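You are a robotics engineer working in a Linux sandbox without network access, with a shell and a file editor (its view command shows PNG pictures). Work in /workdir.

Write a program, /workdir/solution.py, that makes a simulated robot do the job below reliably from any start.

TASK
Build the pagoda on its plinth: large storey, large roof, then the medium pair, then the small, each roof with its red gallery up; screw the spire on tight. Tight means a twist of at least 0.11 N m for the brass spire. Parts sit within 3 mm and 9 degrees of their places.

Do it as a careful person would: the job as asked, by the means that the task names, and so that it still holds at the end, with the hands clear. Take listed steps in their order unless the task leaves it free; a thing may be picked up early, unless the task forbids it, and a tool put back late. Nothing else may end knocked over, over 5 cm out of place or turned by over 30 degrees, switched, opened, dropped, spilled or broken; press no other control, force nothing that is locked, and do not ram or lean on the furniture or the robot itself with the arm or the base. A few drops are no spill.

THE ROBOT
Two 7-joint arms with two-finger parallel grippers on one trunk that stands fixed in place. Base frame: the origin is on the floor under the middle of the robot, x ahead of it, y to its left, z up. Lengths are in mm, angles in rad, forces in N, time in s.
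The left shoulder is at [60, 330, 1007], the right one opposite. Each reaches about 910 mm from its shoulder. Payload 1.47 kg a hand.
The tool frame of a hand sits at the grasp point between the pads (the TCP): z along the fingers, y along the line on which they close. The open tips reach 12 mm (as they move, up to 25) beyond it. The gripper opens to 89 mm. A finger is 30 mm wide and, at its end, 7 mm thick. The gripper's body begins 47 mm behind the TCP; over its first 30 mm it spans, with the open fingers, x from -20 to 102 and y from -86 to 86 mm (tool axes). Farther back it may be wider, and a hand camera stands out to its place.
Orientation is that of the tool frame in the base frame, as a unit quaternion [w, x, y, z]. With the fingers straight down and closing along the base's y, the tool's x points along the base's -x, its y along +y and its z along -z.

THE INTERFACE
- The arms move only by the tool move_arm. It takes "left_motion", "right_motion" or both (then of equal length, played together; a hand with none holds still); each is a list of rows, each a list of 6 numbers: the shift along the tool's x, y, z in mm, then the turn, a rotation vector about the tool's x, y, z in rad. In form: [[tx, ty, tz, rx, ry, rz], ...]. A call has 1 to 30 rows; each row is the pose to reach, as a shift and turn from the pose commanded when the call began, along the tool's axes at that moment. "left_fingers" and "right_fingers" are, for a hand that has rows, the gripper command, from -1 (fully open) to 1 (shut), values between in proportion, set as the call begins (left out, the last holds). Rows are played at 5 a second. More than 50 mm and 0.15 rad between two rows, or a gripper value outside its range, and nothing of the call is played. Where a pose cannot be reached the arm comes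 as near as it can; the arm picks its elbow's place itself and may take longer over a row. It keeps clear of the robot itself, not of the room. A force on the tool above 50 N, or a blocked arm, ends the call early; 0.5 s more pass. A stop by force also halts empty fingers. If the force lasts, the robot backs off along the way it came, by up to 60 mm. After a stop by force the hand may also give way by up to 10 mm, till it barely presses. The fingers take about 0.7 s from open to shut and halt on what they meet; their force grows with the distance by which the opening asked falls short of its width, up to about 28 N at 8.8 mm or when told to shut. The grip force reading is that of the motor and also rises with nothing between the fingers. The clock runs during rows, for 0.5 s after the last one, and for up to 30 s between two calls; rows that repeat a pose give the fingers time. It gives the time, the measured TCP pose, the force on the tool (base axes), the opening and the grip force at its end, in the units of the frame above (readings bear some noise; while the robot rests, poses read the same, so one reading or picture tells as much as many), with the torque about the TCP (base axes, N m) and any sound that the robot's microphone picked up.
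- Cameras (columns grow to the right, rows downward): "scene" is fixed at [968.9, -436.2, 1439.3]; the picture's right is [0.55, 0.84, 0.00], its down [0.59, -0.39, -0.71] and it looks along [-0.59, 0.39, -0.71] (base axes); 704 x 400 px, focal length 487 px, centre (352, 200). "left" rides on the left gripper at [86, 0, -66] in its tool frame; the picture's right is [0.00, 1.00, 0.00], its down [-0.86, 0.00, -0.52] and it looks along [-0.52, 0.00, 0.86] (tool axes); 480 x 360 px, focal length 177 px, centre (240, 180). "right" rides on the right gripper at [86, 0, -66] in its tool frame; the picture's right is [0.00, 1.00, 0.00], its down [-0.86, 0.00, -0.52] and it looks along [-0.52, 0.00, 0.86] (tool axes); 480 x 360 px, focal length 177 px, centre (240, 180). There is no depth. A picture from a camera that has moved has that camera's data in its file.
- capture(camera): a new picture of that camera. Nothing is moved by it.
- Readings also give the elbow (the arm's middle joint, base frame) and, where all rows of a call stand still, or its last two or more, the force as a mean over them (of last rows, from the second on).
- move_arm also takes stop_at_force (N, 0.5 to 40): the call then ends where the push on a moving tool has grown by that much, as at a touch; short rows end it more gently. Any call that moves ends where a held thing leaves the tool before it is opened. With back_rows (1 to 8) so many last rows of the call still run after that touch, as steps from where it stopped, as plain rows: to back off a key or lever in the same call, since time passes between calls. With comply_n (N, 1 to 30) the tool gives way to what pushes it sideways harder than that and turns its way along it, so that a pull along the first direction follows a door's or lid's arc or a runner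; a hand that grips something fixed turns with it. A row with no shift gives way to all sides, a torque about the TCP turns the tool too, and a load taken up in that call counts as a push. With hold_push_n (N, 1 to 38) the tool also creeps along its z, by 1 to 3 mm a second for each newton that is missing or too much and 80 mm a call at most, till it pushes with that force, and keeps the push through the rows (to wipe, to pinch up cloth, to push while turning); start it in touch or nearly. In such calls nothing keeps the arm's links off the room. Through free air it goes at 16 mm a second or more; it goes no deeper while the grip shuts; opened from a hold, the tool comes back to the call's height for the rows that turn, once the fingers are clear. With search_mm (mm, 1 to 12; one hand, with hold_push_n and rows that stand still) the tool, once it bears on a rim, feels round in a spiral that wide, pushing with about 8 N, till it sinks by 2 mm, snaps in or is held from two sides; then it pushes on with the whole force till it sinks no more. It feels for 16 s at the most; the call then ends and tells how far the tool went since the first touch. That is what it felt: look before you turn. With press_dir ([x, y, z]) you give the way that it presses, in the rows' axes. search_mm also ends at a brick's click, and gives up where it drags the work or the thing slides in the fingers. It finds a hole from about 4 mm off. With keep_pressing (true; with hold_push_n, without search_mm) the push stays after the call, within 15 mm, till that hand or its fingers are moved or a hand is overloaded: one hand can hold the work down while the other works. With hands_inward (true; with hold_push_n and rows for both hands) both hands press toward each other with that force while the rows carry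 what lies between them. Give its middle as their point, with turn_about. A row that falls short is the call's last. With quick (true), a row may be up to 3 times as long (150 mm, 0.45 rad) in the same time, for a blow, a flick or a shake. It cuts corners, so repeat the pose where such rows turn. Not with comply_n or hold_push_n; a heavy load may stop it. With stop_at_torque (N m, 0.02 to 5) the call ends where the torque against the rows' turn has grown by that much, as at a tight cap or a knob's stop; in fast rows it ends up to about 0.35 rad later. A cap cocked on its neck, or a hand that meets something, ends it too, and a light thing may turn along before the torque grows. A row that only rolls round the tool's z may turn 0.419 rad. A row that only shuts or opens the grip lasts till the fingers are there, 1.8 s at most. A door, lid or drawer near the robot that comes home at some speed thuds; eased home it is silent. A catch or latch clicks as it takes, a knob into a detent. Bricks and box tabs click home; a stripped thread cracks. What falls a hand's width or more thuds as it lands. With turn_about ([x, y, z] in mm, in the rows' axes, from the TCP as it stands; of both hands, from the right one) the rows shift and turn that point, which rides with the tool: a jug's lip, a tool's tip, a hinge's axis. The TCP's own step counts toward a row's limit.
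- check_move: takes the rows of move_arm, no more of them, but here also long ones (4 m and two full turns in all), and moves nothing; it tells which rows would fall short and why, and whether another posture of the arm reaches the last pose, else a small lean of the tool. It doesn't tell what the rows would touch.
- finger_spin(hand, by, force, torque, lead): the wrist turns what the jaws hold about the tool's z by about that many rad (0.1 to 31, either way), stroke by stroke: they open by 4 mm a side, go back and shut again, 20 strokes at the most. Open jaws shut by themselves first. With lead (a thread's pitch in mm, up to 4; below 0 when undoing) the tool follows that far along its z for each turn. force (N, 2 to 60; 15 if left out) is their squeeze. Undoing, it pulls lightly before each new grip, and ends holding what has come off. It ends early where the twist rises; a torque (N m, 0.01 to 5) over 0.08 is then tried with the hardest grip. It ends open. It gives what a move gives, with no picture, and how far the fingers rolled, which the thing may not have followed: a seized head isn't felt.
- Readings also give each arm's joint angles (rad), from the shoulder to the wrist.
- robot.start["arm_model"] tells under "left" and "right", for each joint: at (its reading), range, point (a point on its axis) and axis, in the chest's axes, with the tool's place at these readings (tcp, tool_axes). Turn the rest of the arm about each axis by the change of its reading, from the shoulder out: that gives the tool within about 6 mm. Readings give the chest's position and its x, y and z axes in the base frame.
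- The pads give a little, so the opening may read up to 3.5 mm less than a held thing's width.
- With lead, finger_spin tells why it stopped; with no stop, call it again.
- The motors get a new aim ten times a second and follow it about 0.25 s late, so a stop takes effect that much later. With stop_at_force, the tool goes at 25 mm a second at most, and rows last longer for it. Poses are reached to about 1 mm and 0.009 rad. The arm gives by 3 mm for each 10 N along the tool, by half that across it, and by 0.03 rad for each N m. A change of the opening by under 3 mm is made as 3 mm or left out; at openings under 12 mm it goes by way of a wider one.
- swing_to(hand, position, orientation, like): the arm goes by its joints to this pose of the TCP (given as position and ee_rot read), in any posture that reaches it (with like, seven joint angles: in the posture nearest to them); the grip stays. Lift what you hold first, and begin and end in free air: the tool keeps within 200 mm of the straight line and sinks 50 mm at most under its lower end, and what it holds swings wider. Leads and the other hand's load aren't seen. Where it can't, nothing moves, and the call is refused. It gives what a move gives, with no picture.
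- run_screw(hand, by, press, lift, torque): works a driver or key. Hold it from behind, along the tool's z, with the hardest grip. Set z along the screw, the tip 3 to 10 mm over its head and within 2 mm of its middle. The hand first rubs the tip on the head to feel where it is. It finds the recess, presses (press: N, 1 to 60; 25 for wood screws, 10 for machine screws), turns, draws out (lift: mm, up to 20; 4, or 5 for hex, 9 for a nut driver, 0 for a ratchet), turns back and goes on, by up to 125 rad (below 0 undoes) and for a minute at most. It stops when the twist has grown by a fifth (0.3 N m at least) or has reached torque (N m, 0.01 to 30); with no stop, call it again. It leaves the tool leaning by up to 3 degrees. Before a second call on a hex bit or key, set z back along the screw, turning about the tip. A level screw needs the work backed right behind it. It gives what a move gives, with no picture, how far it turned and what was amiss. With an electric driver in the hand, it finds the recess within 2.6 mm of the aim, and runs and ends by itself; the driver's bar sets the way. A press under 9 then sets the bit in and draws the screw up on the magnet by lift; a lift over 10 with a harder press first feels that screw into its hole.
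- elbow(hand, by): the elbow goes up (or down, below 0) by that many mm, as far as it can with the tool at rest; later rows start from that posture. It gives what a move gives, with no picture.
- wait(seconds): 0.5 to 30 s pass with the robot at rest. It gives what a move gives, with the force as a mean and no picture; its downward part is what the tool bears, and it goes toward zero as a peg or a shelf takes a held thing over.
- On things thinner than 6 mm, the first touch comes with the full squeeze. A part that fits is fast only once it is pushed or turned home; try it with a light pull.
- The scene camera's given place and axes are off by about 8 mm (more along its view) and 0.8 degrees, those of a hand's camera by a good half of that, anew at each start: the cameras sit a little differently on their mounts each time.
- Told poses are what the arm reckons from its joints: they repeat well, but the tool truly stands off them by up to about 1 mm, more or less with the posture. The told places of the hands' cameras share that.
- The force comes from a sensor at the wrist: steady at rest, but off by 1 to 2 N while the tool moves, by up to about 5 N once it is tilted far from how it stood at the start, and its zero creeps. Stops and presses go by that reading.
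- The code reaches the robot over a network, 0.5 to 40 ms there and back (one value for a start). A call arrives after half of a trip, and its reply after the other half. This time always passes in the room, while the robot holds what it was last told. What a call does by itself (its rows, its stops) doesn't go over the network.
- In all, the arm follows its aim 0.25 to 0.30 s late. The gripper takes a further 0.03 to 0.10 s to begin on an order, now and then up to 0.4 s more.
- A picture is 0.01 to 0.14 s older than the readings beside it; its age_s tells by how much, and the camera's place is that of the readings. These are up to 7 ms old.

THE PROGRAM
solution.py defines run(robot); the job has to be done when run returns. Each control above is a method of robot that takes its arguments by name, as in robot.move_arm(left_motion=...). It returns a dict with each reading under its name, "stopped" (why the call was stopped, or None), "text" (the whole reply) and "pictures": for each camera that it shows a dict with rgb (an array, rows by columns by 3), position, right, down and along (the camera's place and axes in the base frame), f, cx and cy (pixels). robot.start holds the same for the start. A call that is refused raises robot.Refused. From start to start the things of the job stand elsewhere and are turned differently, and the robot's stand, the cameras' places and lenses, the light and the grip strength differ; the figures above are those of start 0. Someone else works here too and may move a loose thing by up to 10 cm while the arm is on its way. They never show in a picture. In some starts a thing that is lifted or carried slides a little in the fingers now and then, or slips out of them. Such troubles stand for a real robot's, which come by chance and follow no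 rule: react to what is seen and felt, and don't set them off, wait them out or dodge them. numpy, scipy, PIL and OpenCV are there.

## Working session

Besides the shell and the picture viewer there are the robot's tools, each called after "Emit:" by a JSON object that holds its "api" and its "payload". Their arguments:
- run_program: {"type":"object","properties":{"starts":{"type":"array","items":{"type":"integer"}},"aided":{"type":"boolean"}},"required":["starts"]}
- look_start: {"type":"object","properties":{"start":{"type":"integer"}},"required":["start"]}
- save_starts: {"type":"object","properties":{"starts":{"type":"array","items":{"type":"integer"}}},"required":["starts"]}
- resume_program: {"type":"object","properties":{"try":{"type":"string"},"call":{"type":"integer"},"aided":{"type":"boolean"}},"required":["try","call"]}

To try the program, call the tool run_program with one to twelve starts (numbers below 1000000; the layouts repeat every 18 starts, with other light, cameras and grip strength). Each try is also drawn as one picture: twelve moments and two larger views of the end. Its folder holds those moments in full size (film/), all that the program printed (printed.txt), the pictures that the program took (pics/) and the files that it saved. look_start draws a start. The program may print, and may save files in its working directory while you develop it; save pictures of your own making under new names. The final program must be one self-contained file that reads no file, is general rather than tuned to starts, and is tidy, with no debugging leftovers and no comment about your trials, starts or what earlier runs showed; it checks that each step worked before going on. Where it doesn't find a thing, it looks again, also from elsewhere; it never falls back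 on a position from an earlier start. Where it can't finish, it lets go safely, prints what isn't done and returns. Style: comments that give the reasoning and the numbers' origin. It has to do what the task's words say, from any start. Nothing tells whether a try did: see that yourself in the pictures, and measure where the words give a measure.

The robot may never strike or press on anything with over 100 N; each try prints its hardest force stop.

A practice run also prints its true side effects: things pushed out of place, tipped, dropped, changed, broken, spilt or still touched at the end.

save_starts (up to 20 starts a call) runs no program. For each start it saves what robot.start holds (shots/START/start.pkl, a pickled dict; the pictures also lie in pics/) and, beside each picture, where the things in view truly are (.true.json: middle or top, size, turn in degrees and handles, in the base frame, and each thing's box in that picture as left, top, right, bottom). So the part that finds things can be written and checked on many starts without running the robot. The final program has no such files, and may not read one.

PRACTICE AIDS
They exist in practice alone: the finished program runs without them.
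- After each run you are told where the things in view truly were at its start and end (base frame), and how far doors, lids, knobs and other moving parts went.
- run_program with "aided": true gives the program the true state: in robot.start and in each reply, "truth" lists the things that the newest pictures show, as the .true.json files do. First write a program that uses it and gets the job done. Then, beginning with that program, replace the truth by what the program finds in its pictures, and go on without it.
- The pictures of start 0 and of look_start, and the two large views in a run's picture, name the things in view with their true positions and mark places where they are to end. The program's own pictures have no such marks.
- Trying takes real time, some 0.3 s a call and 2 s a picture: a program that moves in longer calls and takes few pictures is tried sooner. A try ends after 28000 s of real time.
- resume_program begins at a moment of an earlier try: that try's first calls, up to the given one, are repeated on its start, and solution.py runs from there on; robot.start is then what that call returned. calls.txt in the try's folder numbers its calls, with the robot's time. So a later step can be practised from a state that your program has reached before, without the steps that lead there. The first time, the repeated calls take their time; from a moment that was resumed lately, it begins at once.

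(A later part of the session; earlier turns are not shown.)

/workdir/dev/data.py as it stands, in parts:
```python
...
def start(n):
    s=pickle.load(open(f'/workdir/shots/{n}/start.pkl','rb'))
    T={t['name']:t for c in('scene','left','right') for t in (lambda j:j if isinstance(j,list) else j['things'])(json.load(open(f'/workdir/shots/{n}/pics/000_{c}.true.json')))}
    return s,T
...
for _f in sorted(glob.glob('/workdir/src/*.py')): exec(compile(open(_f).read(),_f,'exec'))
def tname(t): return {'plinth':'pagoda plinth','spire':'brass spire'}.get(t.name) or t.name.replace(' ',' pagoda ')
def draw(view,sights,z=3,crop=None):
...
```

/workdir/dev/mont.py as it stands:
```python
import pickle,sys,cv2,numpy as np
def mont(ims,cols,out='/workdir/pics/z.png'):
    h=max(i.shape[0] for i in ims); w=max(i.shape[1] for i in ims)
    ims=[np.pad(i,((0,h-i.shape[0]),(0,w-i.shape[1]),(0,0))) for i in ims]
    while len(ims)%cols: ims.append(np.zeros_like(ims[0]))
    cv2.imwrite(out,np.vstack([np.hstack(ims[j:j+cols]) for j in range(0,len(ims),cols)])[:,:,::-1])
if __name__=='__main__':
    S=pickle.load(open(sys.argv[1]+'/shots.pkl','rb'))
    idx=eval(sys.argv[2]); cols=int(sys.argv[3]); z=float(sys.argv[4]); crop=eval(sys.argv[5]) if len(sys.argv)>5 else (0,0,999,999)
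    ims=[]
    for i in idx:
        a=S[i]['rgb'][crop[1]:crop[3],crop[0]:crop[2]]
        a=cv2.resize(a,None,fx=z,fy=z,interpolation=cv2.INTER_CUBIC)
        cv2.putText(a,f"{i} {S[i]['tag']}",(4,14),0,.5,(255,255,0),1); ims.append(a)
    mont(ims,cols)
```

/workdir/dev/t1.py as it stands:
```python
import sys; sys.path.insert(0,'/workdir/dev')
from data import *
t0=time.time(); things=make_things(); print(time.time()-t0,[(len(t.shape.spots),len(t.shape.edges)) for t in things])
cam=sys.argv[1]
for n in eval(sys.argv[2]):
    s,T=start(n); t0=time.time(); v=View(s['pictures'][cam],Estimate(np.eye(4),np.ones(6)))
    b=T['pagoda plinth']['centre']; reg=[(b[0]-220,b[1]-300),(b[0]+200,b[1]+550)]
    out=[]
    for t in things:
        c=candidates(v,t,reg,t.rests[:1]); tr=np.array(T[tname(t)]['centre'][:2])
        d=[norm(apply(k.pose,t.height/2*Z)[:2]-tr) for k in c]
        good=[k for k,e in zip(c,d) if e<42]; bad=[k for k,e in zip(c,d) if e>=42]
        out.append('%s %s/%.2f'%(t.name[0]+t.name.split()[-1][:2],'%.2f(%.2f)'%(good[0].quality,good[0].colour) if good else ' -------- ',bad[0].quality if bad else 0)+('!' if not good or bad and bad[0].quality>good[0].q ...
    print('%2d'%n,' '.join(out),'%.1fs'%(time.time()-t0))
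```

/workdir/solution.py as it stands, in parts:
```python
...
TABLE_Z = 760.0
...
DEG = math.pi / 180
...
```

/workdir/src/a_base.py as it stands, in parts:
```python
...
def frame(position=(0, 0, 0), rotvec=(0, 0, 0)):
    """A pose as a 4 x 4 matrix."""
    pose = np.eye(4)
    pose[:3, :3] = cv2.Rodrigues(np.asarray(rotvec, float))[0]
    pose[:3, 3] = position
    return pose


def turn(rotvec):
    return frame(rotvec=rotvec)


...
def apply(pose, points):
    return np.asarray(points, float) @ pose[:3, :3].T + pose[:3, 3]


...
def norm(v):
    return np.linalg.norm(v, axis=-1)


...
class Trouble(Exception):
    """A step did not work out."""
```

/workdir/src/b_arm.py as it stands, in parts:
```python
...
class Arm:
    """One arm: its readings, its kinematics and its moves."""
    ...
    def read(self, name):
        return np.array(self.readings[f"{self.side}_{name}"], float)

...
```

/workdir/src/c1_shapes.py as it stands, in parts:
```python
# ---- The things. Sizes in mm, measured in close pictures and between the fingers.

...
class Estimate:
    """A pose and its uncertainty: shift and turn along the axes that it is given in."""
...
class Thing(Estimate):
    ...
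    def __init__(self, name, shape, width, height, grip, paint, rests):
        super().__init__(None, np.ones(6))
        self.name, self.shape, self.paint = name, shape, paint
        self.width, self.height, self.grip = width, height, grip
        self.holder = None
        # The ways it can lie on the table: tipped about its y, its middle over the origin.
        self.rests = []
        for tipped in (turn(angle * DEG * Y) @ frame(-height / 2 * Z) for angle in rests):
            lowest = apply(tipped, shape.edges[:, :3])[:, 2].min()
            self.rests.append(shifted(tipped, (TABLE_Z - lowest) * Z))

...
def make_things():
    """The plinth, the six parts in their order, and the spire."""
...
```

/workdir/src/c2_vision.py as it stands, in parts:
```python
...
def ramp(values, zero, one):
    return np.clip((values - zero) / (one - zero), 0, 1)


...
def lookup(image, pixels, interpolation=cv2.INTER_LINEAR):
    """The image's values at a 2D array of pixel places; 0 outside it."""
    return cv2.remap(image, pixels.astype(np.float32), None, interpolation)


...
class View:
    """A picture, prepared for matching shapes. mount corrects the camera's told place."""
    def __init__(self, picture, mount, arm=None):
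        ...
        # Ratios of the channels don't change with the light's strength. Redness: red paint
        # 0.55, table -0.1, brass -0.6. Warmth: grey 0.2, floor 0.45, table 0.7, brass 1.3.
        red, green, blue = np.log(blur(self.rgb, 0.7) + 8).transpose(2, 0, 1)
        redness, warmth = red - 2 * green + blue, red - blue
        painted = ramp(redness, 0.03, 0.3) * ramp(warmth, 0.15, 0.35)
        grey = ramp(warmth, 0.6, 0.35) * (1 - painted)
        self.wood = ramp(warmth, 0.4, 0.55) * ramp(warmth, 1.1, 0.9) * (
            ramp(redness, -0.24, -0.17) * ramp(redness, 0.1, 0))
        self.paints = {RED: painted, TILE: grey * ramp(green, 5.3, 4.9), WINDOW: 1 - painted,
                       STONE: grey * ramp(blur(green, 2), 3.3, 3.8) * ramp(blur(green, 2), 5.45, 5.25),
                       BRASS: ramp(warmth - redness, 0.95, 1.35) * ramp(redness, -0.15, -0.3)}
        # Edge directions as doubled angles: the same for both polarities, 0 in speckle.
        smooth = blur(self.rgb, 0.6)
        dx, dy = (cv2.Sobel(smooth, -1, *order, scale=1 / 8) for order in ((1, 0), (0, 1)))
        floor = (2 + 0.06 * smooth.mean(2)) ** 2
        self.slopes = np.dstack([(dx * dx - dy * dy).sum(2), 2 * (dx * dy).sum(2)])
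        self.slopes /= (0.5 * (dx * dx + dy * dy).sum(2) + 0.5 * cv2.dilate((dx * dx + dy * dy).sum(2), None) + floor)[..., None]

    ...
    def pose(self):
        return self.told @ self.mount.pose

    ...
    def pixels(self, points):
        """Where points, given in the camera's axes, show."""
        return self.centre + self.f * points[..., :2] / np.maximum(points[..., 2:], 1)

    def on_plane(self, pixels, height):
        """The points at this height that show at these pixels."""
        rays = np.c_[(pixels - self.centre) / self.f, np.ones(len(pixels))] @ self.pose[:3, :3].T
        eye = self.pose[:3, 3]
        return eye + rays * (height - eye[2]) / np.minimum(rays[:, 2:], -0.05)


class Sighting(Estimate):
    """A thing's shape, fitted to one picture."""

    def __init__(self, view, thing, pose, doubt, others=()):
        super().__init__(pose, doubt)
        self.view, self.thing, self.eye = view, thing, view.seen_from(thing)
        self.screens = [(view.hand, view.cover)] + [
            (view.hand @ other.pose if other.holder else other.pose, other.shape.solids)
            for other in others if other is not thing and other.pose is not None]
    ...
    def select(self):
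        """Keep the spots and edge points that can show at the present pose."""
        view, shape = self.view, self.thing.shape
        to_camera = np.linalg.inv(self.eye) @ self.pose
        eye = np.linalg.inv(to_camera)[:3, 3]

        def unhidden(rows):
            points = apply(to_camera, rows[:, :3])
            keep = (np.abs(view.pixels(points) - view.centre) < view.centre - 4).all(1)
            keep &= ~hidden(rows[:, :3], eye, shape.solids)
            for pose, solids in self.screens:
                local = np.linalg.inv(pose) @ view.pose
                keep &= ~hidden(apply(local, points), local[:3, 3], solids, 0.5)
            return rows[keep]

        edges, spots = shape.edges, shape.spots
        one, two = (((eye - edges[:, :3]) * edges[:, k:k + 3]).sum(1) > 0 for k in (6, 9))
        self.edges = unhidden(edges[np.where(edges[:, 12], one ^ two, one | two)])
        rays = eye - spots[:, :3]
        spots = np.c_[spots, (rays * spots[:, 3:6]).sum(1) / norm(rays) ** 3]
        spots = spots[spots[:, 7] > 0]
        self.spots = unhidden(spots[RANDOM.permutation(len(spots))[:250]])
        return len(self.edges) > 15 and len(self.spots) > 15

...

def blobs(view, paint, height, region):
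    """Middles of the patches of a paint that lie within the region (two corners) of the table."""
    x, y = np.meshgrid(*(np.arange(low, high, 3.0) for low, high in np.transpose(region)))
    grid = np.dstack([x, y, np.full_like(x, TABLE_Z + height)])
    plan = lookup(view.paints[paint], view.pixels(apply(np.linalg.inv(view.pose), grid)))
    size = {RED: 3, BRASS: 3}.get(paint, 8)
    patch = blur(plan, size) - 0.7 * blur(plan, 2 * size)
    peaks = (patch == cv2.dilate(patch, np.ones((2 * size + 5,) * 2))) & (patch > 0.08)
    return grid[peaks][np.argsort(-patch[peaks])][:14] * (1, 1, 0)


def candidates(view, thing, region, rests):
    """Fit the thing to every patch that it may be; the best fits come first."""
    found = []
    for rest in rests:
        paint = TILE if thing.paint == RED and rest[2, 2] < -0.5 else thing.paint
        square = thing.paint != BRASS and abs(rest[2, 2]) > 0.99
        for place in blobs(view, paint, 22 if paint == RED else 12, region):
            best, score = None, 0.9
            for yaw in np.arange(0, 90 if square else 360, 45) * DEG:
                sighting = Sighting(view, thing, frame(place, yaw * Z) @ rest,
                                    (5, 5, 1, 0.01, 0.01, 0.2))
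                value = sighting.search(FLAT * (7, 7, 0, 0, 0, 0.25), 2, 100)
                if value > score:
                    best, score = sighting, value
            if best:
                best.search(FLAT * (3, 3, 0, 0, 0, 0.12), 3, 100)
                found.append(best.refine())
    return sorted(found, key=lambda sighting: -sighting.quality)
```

```bash
cd /workdir && python3 - <<'E'
import re
p='src/c1_shapes.py'; s=open(p).read()
s=s.replace("""        # The ways it can lie on the table: tipped about its y, its middle over the origin.
        self.rests = []
        for tipped in (turn(angle * DEG * Y) @ frame(-height / 2 * Z) for angle in rests):""","""        # The ways it can lie on the table: tipped about its y, its bulk over the origin.
        self.rests = []
        bulk = np.average(shape.spots[:, :3], 0, norm(shape.spots[:, 3:6]))
        for tipped in (turn(angle * DEG * Y) @ frame(-bulk) for angle in rests):""")
open(p,'w').write(s)
E
cat > dev/t2.py <<'E'
import sys; sys.path.insert(0,'/workdir/dev')
from data import *
t=make_things()[-1]; ims=[]
for n in range(18):
  out=[]
  for cam in('scene','left','right'):
    s,T=start(n); v=View(s['pictures'][cam],Estimate(np.eye(4),np.ones(6)))
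    b=T['pagoda plinth']['centre']; reg=[(b[0]-220,b[1]-300),(b[0]+200,b[1]+550)]
    c=candidates(v,t,reg,t.rests[:1]); tr=np.array(T[tname(t)]['centre'][:2])
    d=[norm(apply(k.pose,t.height/2*Z)[:2]-tr) for k in c]
    good=[k for k,e in zip(c,d) if e<42]; bad=[k for k,e in zip(c,d) if e>=42]
    out.append('%s/%.2f'%('%.2f(%.2f) %4.0f %4.0f'%(good[0].quality,good[0].colour,d[c.index(good[0])],(math.atan2(good[0].pose[1,2],good[0].pose[0,2])/DEG+90-T[tname(t)]['yaw']+180)%360-180) if good else ' -------- ',bad[0].quality if bad else 0))
    if bad and bad[0].quality>.4: ims.append(draw(v,bad[:1],4,240))
    if good and good[0].quality<.4: ims.append(draw(v,good[:1],4,240))
  print(n,' | '.join(out))
mont(ims[:40],8)
E
export OMP_NUM_THREADS=1; python3 dev/t2.py & python3 dev/t1.py left "range(18)" > /tmp/l; wait; cat /tmp/l
```

```text
0 0.70(0.86)   24    1/0.00 | 0.72(0.88)    6   -0/0.25 | 0.72(0.85)    7   -1/0.00
1 0.68(0.83)   16    1/0.24 | 0.78(0.95)    6    1/0.28 | 0.77(0.90)    5    0/0.30
2 0.32(0.52)   12   -4/0.40 | 0.48(0.67)    4   -1/0.29 | 0.39(0.66)    5   -1/0.00
3 0.54(0.65)    2    0/0.00 | 0.54(0.69)    4   -1/0.26 | 0.72(0.93)    3    1/0.29
4 0.53(0.80)    4    2/0.17 | 0.72(0.90)    9   -0/0.38 | 0.68(0.88)    6    1/0.00
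5 0.37(0.52)   22   -1/0.35 | 0.29(0.43)    2   -1/0.21 | 0.69(0.84)   10   -1/0.00
6 0.43(0.59)    3    1/0.00 | 0.48(0.65)   13    1/0.20 | 0.56(0.78)   13    4/0.00
7 0.42(0.58)   13    1/0.29 | 0.38(0.49)    6   -3/0.33 | 0.78(0.92)    9   -0/0.00
8 0.65(0.86)   10    1/0.32 | 0.55(0.80)   12    3/0.25 | 0.43(0.74)    8   -1/0.00
9 0.31(0.53)   10    7/0.00 | 0.68(0.82)    6    0/0.00 |  -------- /0.21
10 0.43(0.65)    7    0/0.64 | 0.67(0.80)    3   -0/0.30 | 0.68(0.91)   12    0/0.00
11 0.75(0.89)    2   -1/0.00 | 0.48(0.68)    2   -1/0.32 | 0.81(0.93)    8   -2/0.00
12 0.46(0.62)   28    1/0.30 | 0.53(0.81)    5   -0/0.30 | 0.70(0.84)    6    1/0.00
13 0.58(0.67)   14   -1/0.35 | 0.49(0.77)    7    1/0.00 | 0.67(0.91)   10   -0/0.28
14 0.40(0.67)    9    3/0.00 | 0.42(0.59)   11   -1/0.21 | 0.77(0.95)   12    1/0.27
15 0.40(0.49)   14    0/0.29 | 0.57(0.76)    2   -1/0.29 |  -------- /0.35
16 0.65(0.82)   10   -0/0.28 | 0.80(0.95)    3    1/0.31 | 0.63(0.86)    3   -0/0.13
17 0.30(0.43)   19   -0/0.27 | 0.65(0.87)    7    0/0.00 | 0.52(0.73)    4   -2/0.00
0.15422391891479492 [(572, 740), (402, 596), (444, 472), (288, 476), (408, 412), (283, 348), (352, 348), (372, 368)]
 0 ppl 0.64(0.85)/0.31  lst 0.61(0.82)/0.30  lro 0.70(0.87)/0.37  mst 0.73(0.91)/0.45  mro 0.61(0.85)/0.40  sst 0.77(0.87)/0.53  sro 0.69(0.88)/0.43  ssp 0.72(0.88)/0.26  4.1s
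 1 ppl 0.41(0.56)/0.23  lst 0.56(0.80)/0.38  lro 0.60(0.74)/0.23  mst 0.55(0.78)/0.49  mro 0.37(0.61)/0.45! sst 0.59(0.78)/0.52  sro 0.55(0.70)/0.42  ssp 0.78(0.95)/0.27  4.3s
 2 ppl 0.56(0.73)/0.26  lst 0.56(0.79)/0.34  lro 0.69(0.86)/0.29  mst 0.56(0.83)/0.41  mro 0.61(0.80)/0.44  sst 0.61(0.82)/0.51  sro 0.60(0.81)/0.43  ssp 0.48(0.67)/0.29  3.9s
 3 ppl 0.51(0.70)/0.10  lst 0.64(0.86)/0.26  lro 0.69(0.84)/0.26  mst 0.61(0.86)/0.45  mro 0.59(0.79)/0.39  sst 0.68(0.86)/0.48  sro 0.62(0.81)/0.40  ssp 0.55(0.69)/0.27  4.0s
 4 ppl 0.37(0.75)/0.27  lst 0.57(0.78)/0.29  lro 0.65(0.82)/0.31  mst 0.61(0.84)/0.46  mro 0.60(0.78)/0.34  sst 0.68(0.84)/0.49  sro 0.60(0.80)/0.39  ssp 0.72(0.90)/0.37  3.3s
 5 ppl 0.37(0.71)/0.21  lst 0.57(0.84)/0.30  lro 0.58(0.83)/0.22  mst 0.53(0.83)/0.39  mro 0.48(0.74)/0.41  sst 0.52(0.84)/0.49  sro 0.51(0.74)/0.34  ssp 0.29(0.44)/0.21  2.6s
 6 ppl 0.57(0.85)/0.32  lst 0.55(0.86)/0.38  lro 0.75(0.91)/0.24  mst 0.51(0.84)/0.46  mro 0.62(0.84)/0.46  sst 0.73(0.92)/0.50  sro 0.71(0.89)/0.40  ssp 0.49(0.65)/0.20  2.7s
 7 ppl 0.55(0.71)/0.24  lst 0.63(0.85)/0.46  lro 0.73(0.86)/0.32  mst 0.57(0.83)/0.50  mro 0.59(0.77)/0.39  sst 0.69(0.84)/0.49  sro 0.64(0.83)/0.42  ssp 0.39(0.49)/0.34  3.5s
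 8 ppl 0.54(0.84)/0.29  lst 0.66(0.89)/0.45  lro 0.72(0.86)/0.31  mst 0.78(0.92)/0.46  mro 0.61(0.83)/0.42  sst 0.70(0.88)/0.49  sro 0.76(0.93)/0.43  ssp 0.55(0.80)/0.25  2.7s
 9 ppl 0.29(0.84)/0.29! lst 0.47(0.81)/0.26  lro 0.60(0.83)/0.26  mst 0.50(0.85)/0.31  mro 0.49(0.85)/0.40  sst 0.53(0.81)/0.38  sro 0.59(0.82)/0.38  ssp 0.68(0.82)/0.00  2.7s
10 ppl 0.41(0.55)/0.31  lst 0.65(0.91)/0.37  lro 0.59(0.76)/0.29  mst 0.70(0.89)/0.52  mro 0.65(0.83)/0.42  sst 0.68(0.83)/0.61  sro 0.58(0.74)/0.46  ssp 0.67(0.81)/0.33  2.9s
11 ppl 0.54(0.84)/0.26  lst 0.55(0.84)/0.34  lro 0.70(0.87)/0.29  mst 0.57(0.86)/0.42  mro 0.59(0.81)/0.41  sst 0.66(0.85)/0.47  sro 0.65(0.84)/0.42  ssp 0.47(0.68)/0.32  2.8s
12 ppl 0.54(0.80)/0.24  lst 0.52(0.82)/0.20  lro 0.64(0.85)/0.21  mst 0.67(0.88)/0.38  mro 0.56(0.80)/0.38  sst 0.64(0.81)/0.38  sro 0.60(0.85)/0.34  ssp 0.53(0.81)/0.28  2.7s
13 ppl 0.33(0.70)/0.24  lst 0.51(0.83)/0.28  lro 0.66(0.85)/0.23  mst 0.60(0.84)/0.36  mro 0.51(0.83)/0.45  sst 0.45(0.80)/0.37  sro 0.59(0.80)/0.39  ssp 0.49(0.77)/0.00  2.6s
14 ppl 0.56(0.80)/0.30  lst 0.56(0.85)/0.28  lro 0.58(0.79)/0.27  mst 0.52(0.83)/0.45  mro 0.54(0.77)/0.38  sst 0.60(0.82)/0.46  sro  -------- /0.36! ssp 0.42(0.59)/0.21  2.5s
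15 ppl 0.48(0.67)/0.00  lst 0.61(0.83)/0.30  lro 0.61(0.75)/0.22  mst 0.56(0.83)/0.54  mro 0.50(0.70)/0.45  sst 0.59(0.83)/0.43  sro 0.55(0.73)/0.39  ssp 0.58(0.76)/0.29  2.5s
16 ppl 0.55(0.78)/0.30  lst 0.68(0.89)/0.34  lro 0.66(0.83)/0.32  mst 0.64(0.85)/0.51  mro 0.63(0.80)/0.34  sst 0.66(0.84)/0.53  sro 0.68(0.83)/0.44  ssp 0.80(0.95)/0.31  2.9s
17 ppl 0.43(0.70)/0.23  lst 0.50(0.78)/0.31  lro 0.61(0.81)/0.31  mst 0.56(0.79)/0.48  mro 0.59(0.78)/0.40  sst 0.69(0.83)/0.54  sro 0.62(0.78)/0.42  ssp 0.65(0.87)/0.00  2.6s
```

View /workdir/pics/z.png

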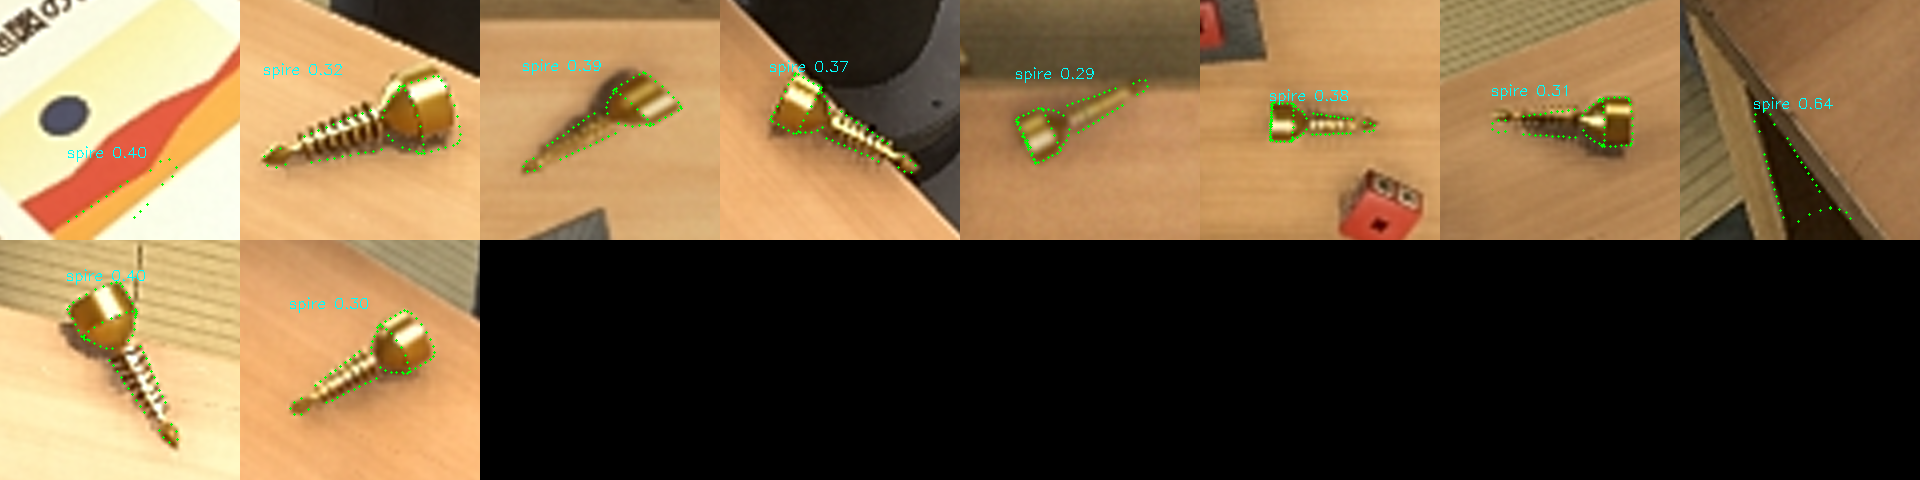

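```bash
cd /workdir && python3 - <<'E'
p='src/c2_vision.py'; s=open(p).read()
s=s.replace("""        self.edges = unhidden(edges[np.where(edges[:, 12], one ^ two, one | two)])
""","""        edges = edges[np.where(edges[:, 12], one ^ two, one | two)]
        self.edges = unhidden(edges)
        self.showing = len(self.edges) / max(1, len(edges))
""")
s=s.replace("""        self.paints = {RED""","""        brass = ramp(warmth - redness, 0.95, 1.35) * ramp(redness, -0.15, -0.3)
        glint = ramp(green, 5.0, 5.3) * cv2.morphologyEx(brass, cv2.MORPH_CLOSE, np.ones((7, 7)))
        self.paints = {RED""").replace("BRASS: ramp(warmth - redness, 0.95, 1.35) * ramp(redness, -0.15, -0.3)}","BRASS: np.maximum(brass, glint)}")
s=s.replace("""    return sorted(found, key=lambda sighting: -sighting.quality)
""","""    return [sighting for sighting in found if sighting.showing > 0.6 and sighting.quality > 0.2]
""").replace('it may be; the best fits come first.','it may be.')
s=s.replace('''def blobs(view, paint, height, region):
    """Middles of the patches of a paint that lie within the region (two corners) of the table."""
    x, y = np.meshgrid(*(np.arange(low, high, 3.0) for low, high in np.transpose(region)))
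    grid = np.dstack([x, y, np.full_like(x, TABLE_Z + height)])
    plan = lookup(view.paints[paint], view.pixels(apply(np.linalg.inv(view.pose), grid)))
''','''def table_grid(region, height):
    """Points 3 mm apart between the region's two corners, at a height over the table."""
    x, y = np.meshgrid(*(np.arange(low, high, 3.0) for low, high in np.transpose(region)))
    return np.dstack([x, y, np.full_like(x, TABLE_Z + height)])


def find_corner(views):
    """The table's front right corner: where its wood begins, first along x and then along y."""
    def begin(profile):
        rise = np.convolve(profile, np.repeat([0.1, -0.1], 10), "valid")
        if rise.max() < 0.2:
            raise Trouble("the table's edge is not to be seen")
        print('rise', rise.max().round(2), end=' ')  #DBG
        return rise.argmax() + 10

    grid = table_grid([(150, -600), (900, 450)], 0)
    wood = np.mean([view.values(view.wood, grid) for view in views], 0) ** 2
    front = begin(wood[len(wood) // 2:].mean(0))
    return grid[begin(wood[:, front:front + 60].mean(1)), front, :2]


def blobs(view, paint, height, region):
    """Middles of the patches of a paint that lie within a region of the table."""
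    grid = table_grid(region, height)
    plan = view.values(view.paints[paint], grid)
''')
a=s.index("    def on_plane"); b=s.index("class Sighting")
s=s[:a]+'''    def values(self, image, points):
        """An image's values at a 2D array of points in the base frame."""
        return lookup(image, self.pixels(apply(np.linalg.inv(self.pose), points)))


'''+s[b:]
s+='''def find_things(views, things, region, known=(), tumbled=False):
    """Look for the things all over the region; gives each one that is found its best sighting.

    Fits at the same place add up over the views, and each place goes to one thing only.
    """
    places, votes, best = [], {}, {}
    for view, (row, thing) in itertools.product(views, enumerate(things)):
        for sighting in candidates(view, thing, region, thing.rests[:None if tumbled else 1]):
            middle = apply(sighting.pose, thing.height / 2 * Z)[:2]
            if any(norm(other.middle[:2] - middle) < 25 for other in known):
                continue
            if not places or norm(places - middle).min() > 35:
                places.append(middle)
            key = row, norm(places - middle).argmin()
            seen = votes.setdefault(key, {})
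            seen[view] = max(seen.get(view, 0), sighting.quality)
            if sighting.quality >= max(seen.values()):
                best[key] = sighting
    table = np.zeros((len(things), len(places)))
    for key, seen in votes.items():
        table[key] = sum(quality ** 2 for quality in seen.values())
    find_things.table = table  #DBG
    return {things[key[0]]: best[key] for key in zip(*linear_sum_assignment(-table))
            if table[key] > 0.3 ** 2 * (len(views) + 0.5)}


'''
open(p,'w').write(s)
E
cat > dev/t1.py <<'E'
import sys; sys.path.insert(0,'/workdir/dev')
from data import *
things=make_things()
for n in eval(sys.argv[1]):
    s,T=start(n); t0=time.time(); rd=dict(s)
    class R: start=s
    V=[View(p,Estimate(np.eye(4),np.ones(6)),Arm(R,c,rd) if c!='scene' else None) for c,p in s['pictures'].items()]
    c=find_corner(V); b=T.get('new paperback'); 
    F=find_things(V,things,[c-30,c+(420,900)]); tb=find_things.table
    out=[]
    for i,t in enumerate(things):
        e=norm(apply(F[t].pose,t.height/2*Z)[:2]-T[tname(t)]['centre'][:2]) if t in F else 999
        r=np.sort(tb[i])[::-1]; out.append('%s %2.0f %.1f/%.1f%s'%(t.name[0]+t.name.split()[-1][:2],e,r[0],r[1],'!!!' if e>35 else ''))
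    print('%2d'%n,c,c-(np.array(b['centre'][:2])-(330,377)) if b else '',' | '.join(out),'%.1fs'%(time.time()-t0))
E
export OMP_NUM_THREADS=1; python3 dev/t1.py "range(9)" & python3 dev/t1.py "range(9,18)" > /tmp/l; wait; cat /tmp/l
```

```text
rise 0.52 rise 0.56  0 [ 429. -366.] [ 1. 19.] ppl  6 1.4/0.0 | lst  7 1.1/0.3 | lro  6 1.4/0.3 | mst  6 1.4/0.7 | mro  7 1.3/0.5 | sst  8 1.3/0.8 | sro  7 1.3/0.6 | ssp  6 1.5/0.1 13.4s
rise 0.35 rise 0.24  1 [ 498. -321.]  ppl 11 0.5/0.1 | lst  7 1.2/0.4 | lro 12 0.9/0.4 | mst 12 1.1/0.8 | mro 14 0.9/0.4 | sst  6 1.3/0.9 | sro  5 0.7/0.4 | ssp  6 1.7/0.4 10.6s
rise 0.49 rise 0.39  2 [ 435. -369.]  ppl  5 1.2/0.1 | lst 11 1.2/0.3 | lro  9 1.6/0.1 | mst  9 0.9/0.6 | mro 12 0.8/0.5 | sst 12 1.4/0.8 | sro  8 1.2/0.5 | ssp  4 0.6/0.1 8.5s
rise 0.71 rise 0.53  3 [ 384. -276.] [6. 9.] ppl  1 0.9/0.1 | lst  5 1.3/0.3 | lro  3 1.4/0.2 | mst  3 1.2/0.7 | mro  4 1.2/0.5 | sst  0 1.4/0.8 | sro  4 1.2/0.5 | ssp  3 1.2/0.1 9.5s
rise 0.71 rise 0.74  4 [ 483. -270.]  ppl  5 0.4/0.1 | lst  3 1.0/0.2 | lro  4 1.4/0.3 | mst  8 1.0/0.7 | mro  5 1.2/0.5 | sst  7 1.2/0.5 | sro  3 1.2/0.5 | ssp  9 1.3/0.0 9.3s
rise 0.59 rise 0.63  5 [ 387. -183.] [9. 2.] ppl 11 1.0/0.1 | lst  2 0.9/0.3 | lro 22 1.3/0.3 | mst 21 1.0/0.6 | mro 25 1.1/0.5 | sst 23 1.1/0.5 | sro 21 1.2/0.5 | ssp 10 0.8/0.2 10.9s
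rise 0.43 rise 0.69  6 [ 285. -324.] [ 7. 11.] ppl 11 1.2/0.1 | lst  7 1.0/0.4 | lro  4 1.6/0.2 | mst  2 1.2/0.7 | mro  8 1.4/0.6 | sst 12 1.5/0.7 | sro  6 1.6/0.5 | ssp 13 0.8/0.0 12.1s
rise 0.57 rise 0.56  7 [ 378. -336.]  ppl 11 1.1/0.0 | lst  8 1.1/0.4 | lro  6 1.3/0.3 | mst 12 1.2/0.7 | mro  7 1.2/0.4 | sst 10 1.4/0.7 | sro 13 1.3/0.5 | ssp 10 1.1/0.1 11.9s
rise 0.57 rise 0.59  8 [378.  24.] [  0. 309.] ppl  9 1.3/0.1 | lst 999 0.5/0.3!!! | lro  8 1.6/0.0 | mst 12 1.6/0.6 | mro 999 0.6/0.2!!! | sst 999 0.7/0.5!!! | sro 12 1.7/0.5 | ssp 10 1.0/0.1 6.5s
rise 0.51 rise 0.76  9 [ 483. -324.]  ppl  9 0.8/0.2 | lst  7 1.0/0.3 | lro  0 1.4/0.2 | mst 12 1.2/0.6 | mro  6 1.1/0.5 | sst  5 1.1/0.7 | sro  3 1.3/0.7 | ssp  6 0.6/0.0 11.0s
rise 0.64 rise 0.46 10 [ 336. -324.] [ 8. 11.] ppl  5 1.0/0.1 | lst  4 1.3/0.4 | lro  7 1.3/0.2 | mst  8 1.5/0.9 | mro  9 1.5/0.5 | sst  7 1.5/0.9 | sro  5 1.0/0.7 | ssp 12 1.1/0.1 10.1s
rise 0.63 rise 0.82 11 [ 480. -228.]  ppl  1 0.7/0.1 | lst  3 1.1/0.3 | lro  2 1.5/0.2 | mst  2 1.2/0.6 | mro  2 1.4/0.5 | sst  3 1.3/0.7 | sro  2 1.4/0.6 | ssp  8 1.5/0.1 10.1s
rise 0.78 rise 0.47 12 [378.  24.] [  0. 209.] ppl  5 1.0/0.0 | lst 999 0.2/0.1!!! | lro 25 1.0/0.4 | mst  4 1.2/0.2 | mro  5 0.6/0.2 | sst 999 0.7/0.2!!! | sro 23 1.3/0.4 | ssp  6 1.1/0.1 7.2s
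rise 0.6 rise 0.44 13 [474.  87.]  ppl 33 0.3/0.1 | lst 999 0.3/0.3!!! | lro  8 1.3/0.0 | mst 11 1.4/0.3 | mro 999 0.7/0.3!!! | sst 999 0.7/0.3!!! | sro  7 0.7/0.6 | ssp 10 1.0/0.1 5.9s
rise 0.68 rise 0.39 14 [ 429. -165.]  ppl  8 1.1/0.1 | lst  7 1.2/0.3 | lro  8 1.2/0.2 | mst 10 1.2/0.7 | mro  9 1.3/0.5 | sst  4 1.2/0.7 | sro 10 1.0/0.5 | ssp 12 1.0/0.1 9.5s
rise 0.5 rise 0.49 15 [369. -12.] [ -9. 223.] ppl 10 1.2/0.1 | lst 999 0.4/0.3!!! | lro  7 1.2/0.2 | mst 13 1.3/0.5 | mro  6 1.2/0.5 | sst 999 0.8/0.5!!! | sro  6 1.2/0.5 | ssp  2 0.5/0.2 8.1s
rise 0.5 rise 0.42 16 [384. 153.]  ppl  4 1.2/0.1 | lst 999 0.2/0.2!!! | lro  4 1.4/0.0 | mst  4 0.8/0.3 | mro 999 0.4/0.1!!! | sst 999 0.4/0.2!!! | sro  3 0.8/0.4 | ssp 999 0.1/0.0!!! 7.3s
rise 0.61 rise 0.36 17 [384. -30.]  ppl  1 1.0/0.1 | lst 999 0.3/0.1!!! | lro 14 1.2/0.1 | mst  6 1.1/0.2 | mro 12 0.7/0.5 | sst 999 0.6/0.2!!! | sro  2 0.8/0.4 | ssp  7 0.9/0.1 8.2s
```

```bash
cd /workdir && cat > dev/t2.py <<'E'
import sys; sys.path.insert(0,'/workdir/dev')
from data import *
ims=[]
for n in range(18):
    s,T=start(n); rd=dict(s)
    V=[View(p,Estimate(np.eye(4),np.ones(6))) for c,p in s['pictures'].items()]
    grid = table_grid([(150, -600), (900, 450)], 0)
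    ims.append((np.dstack([v.values(v.wood,grid) for v in V])*255).astype(np.uint8)); ims[-1][:2]=128; ims[-1][:,:2]=128
print(list(s['pictures']))
mont(ims,6)
E
python3 dev/t2.py
```

```text
['scene', 'right', 'left']
```

View /workdir/pics/z.png

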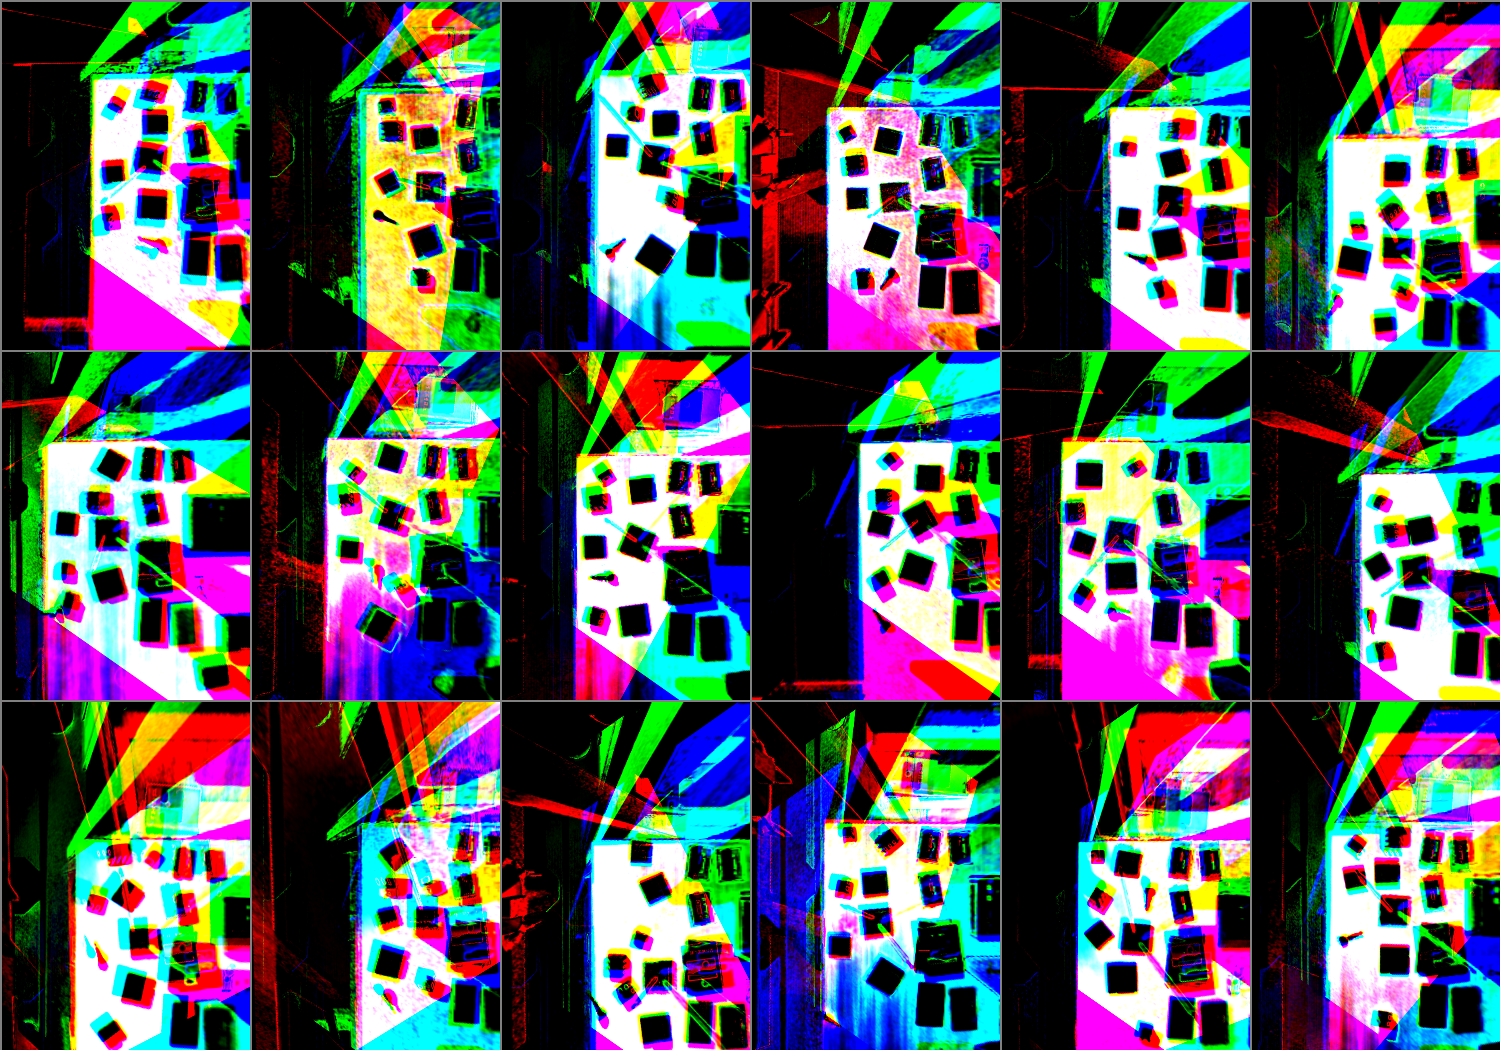

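```bash
cd /workdir && python3 - <<'E'
p='src/c2_vision.py'; s=open(p).read()
a=s.index("def find_corner"); b=s.index("def blobs")
s=s[:a]+'''def find_corner(views):
    """The table's front right corner: where the views begin to agree on wood at its height."""
    def begin(profile):
        level = np.percentile(profile, 90)
        if level < 0.2:
            raise Trouble("the table is not to be seen")
        return np.cumsum(np.where(profile > 0.4 * level, 1, -0.5)).argmin()

    grid = table_grid([(150, -600), (750, 250)], 0)
    wood = np.mean([view.values(view.wood, grid) for view in views], 0) ** 2
    front = begin(wood[len(wood) // 2:].mean(0))
    return grid[begin(wood[:, front + 3:front + 18].mean(1)), front, :2]


'''+s[b:]
open(p,'w').write(s)
E
export OMP_NUM_THREADS=1; python3 dev/t1.py "range(9)" & python3 dev/t1.py "range(9,18)" > /tmp/l; wait; cat /tmp/l
```

```text
 0 [ 426. -366.] [-2. 19.] ppl  6 1.4/0.0 | lst  7 1.1/0.3 | lro  6 1.4/0.3 | mst  6 1.4/0.7 | mro  7 1.3/0.5 | sst  8 1.4/0.8 | sro  5 0.8/0.5 | ssp  7 1.5/0.1 7.7s
 1 [ 480. -327.]  ppl 11 0.5/0.1 | lst  7 1.2/0.3 | lro 12 0.9/0.4 | mst 12 1.1/0.7 | mro 14 0.9/0.4 | sst  6 1.3/0.9 | sro  5 0.7/0.4 | ssp  6 1.7/0.3 7.1s
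 2 [ 432. -375.]  ppl  5 1.2/0.0 | lst 11 1.2/0.3 | lro  9 1.6/0.3 | mst  9 0.9/0.7 | mro 12 1.2/0.5 | sst 12 1.4/0.8 | sro  8 1.2/0.5 | ssp  4 0.6/0.1 7.1s
 3 [ 378. -282.] [0. 3.] ppl  1 0.9/0.1 | lst  5 1.3/0.3 | lro  3 1.4/0.2 | mst  3 1.2/0.8 | mro  4 1.2/0.5 | sst  0 1.4/0.8 | sro  4 1.2/0.5 | ssp  3 1.2/0.1 7.8s
 4 [ 477. -279.]  ppl  5 0.4/0.1 | lst  3 1.0/0.2 | lro  4 1.4/0.3 | mst  8 1.0/0.7 | mro  5 1.2/0.5 | sst  7 1.2/0.6 | sro  3 1.2/0.5 | ssp  9 1.3/0.1 7.8s
 5 [ 381. -198.] [  3. -13.] ppl 11 1.0/0.1 | lst  2 0.9/0.3 | lro 22 1.3/0.3 | mst 21 1.0/0.5 | mro 25 1.1/0.5 | sst 23 1.1/0.6 | sro 21 1.2/0.5 | ssp 10 0.8/0.1 8.2s
 6 [ 279. -324.] [ 1. 11.] ppl 11 1.2/0.1 | lst  7 1.0/0.4 | lro  4 1.6/0.2 | mst  2 1.2/0.7 | mro  8 1.4/0.6 | sst 12 1.5/0.7 | sro  6 1.6/0.5 | ssp 13 0.8/0.0 7.7s
 7 [ 372. -339.]  ppl 11 1.1/0.0 | lst  8 1.2/0.3 | lro  6 1.3/0.3 | mst 12 1.2/0.7 | mro  7 1.2/0.4 | sst 10 1.4/0.7 | sro 13 1.3/0.5 | ssp 10 1.0/0.1 7.9s
 8 [ 375. -279.] [-3.  6.] ppl  9 1.3/0.1 | lst  7 1.4/0.5 | lro  8 1.6/0.3 | mst 12 1.6/0.8 | mro 10 1.3/0.6 | sst  5 1.6/0.8 | sro 12 1.7/0.5 | ssp 10 1.0/0.1 7.3s
 9 [ 474. -324.]  ppl  9 0.9/0.2 | lst  7 1.0/0.3 | lro  0 1.4/0.3 | mst 12 1.2/0.7 | mro  6 1.1/0.5 | sst  7 1.1/0.7 | sro  3 1.3/0.7 | ssp  6 0.6/0.0 7.7s
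10 [ 333. -327.] [5. 8.] ppl  5 1.0/0.1 | lst  4 1.3/0.3 | lro  7 1.3/0.2 | mst  8 1.5/0.9 | mro  9 1.5/0.5 | sst  7 1.5/1.0 | sro  5 1.3/0.7 | ssp 12 1.1/0.1 8.0s
11 [ 477. -231.]  ppl  1 0.7/0.1 | lst  3 1.1/0.3 | lro  2 1.5/0.3 | mst  1 1.2/0.6 | mro  2 1.4/0.5 | sst  3 1.3/0.7 | sro  2 1.5/0.6 | ssp  8 1.5/0.1 7.8s
12 [ 375. -147.] [-3. 38.] ppl  5 1.0/0.0 | lst  3 0.7/0.4 | lro 25 1.0/0.4 | mst 32 0.7/0.5 | mro  5 0.6/0.2 | sst  4 0.7/0.5 | sro 23 1.3/0.4 | ssp  6 1.0/0.1 7.7s
13 [ 471. -213.]  ppl 33 0.4/0.1 | lst  6 0.6/0.3 | lro  8 1.3/0.2 | mst 11 1.4/0.5 | mro  5 0.9/0.7 | sst 29 0.7/0.6 | sro  7 0.7/0.6 | ssp 10 1.0/0.1 8.0s
14 [ 420. -180.]  ppl  8 1.1/0.1 | lst  7 1.2/0.4 | lro  8 1.2/0.2 | mst 10 1.2/0.7 | mro  9 1.3/0.5 | sst  4 1.2/0.7 | sro 10 1.0/0.5 | ssp 12 1.1/0.1 8.0s
15 [ 366. -234.] [-12.   1.] ppl 10 1.2/0.0 | lst 12 1.6/0.4 | lro  7 1.2/0.2 | mst 13 1.4/0.7 | mro  6 1.2/0.5 | sst  6 1.4/0.9 | sro  6 1.2/0.5 | ssp  2 0.5/0.2 6.6s
16 [ 381. -177.]  ppl  4 1.2/0.1 | lst  3 1.1/0.2 | lro  4 1.4/0.3 | mst  4 0.8/0.8 | mro  0 1.3/0.4 | sst  1 1.1/0.9 | sro  3 1.4/0.6 | ssp  3 1.5/0.1 7.9s
17 [ 378. -213.]  ppl  1 1.0/0.0 | lst  2 1.1/0.3 | lro 14 1.2/0.2 | mst  6 1.1/0.7 | mro  1 1.1/0.5 | sst 13 1.1/0.6 | sro  2 1.0/0.5 | ssp  7 0.8/0.1 7.4s
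```

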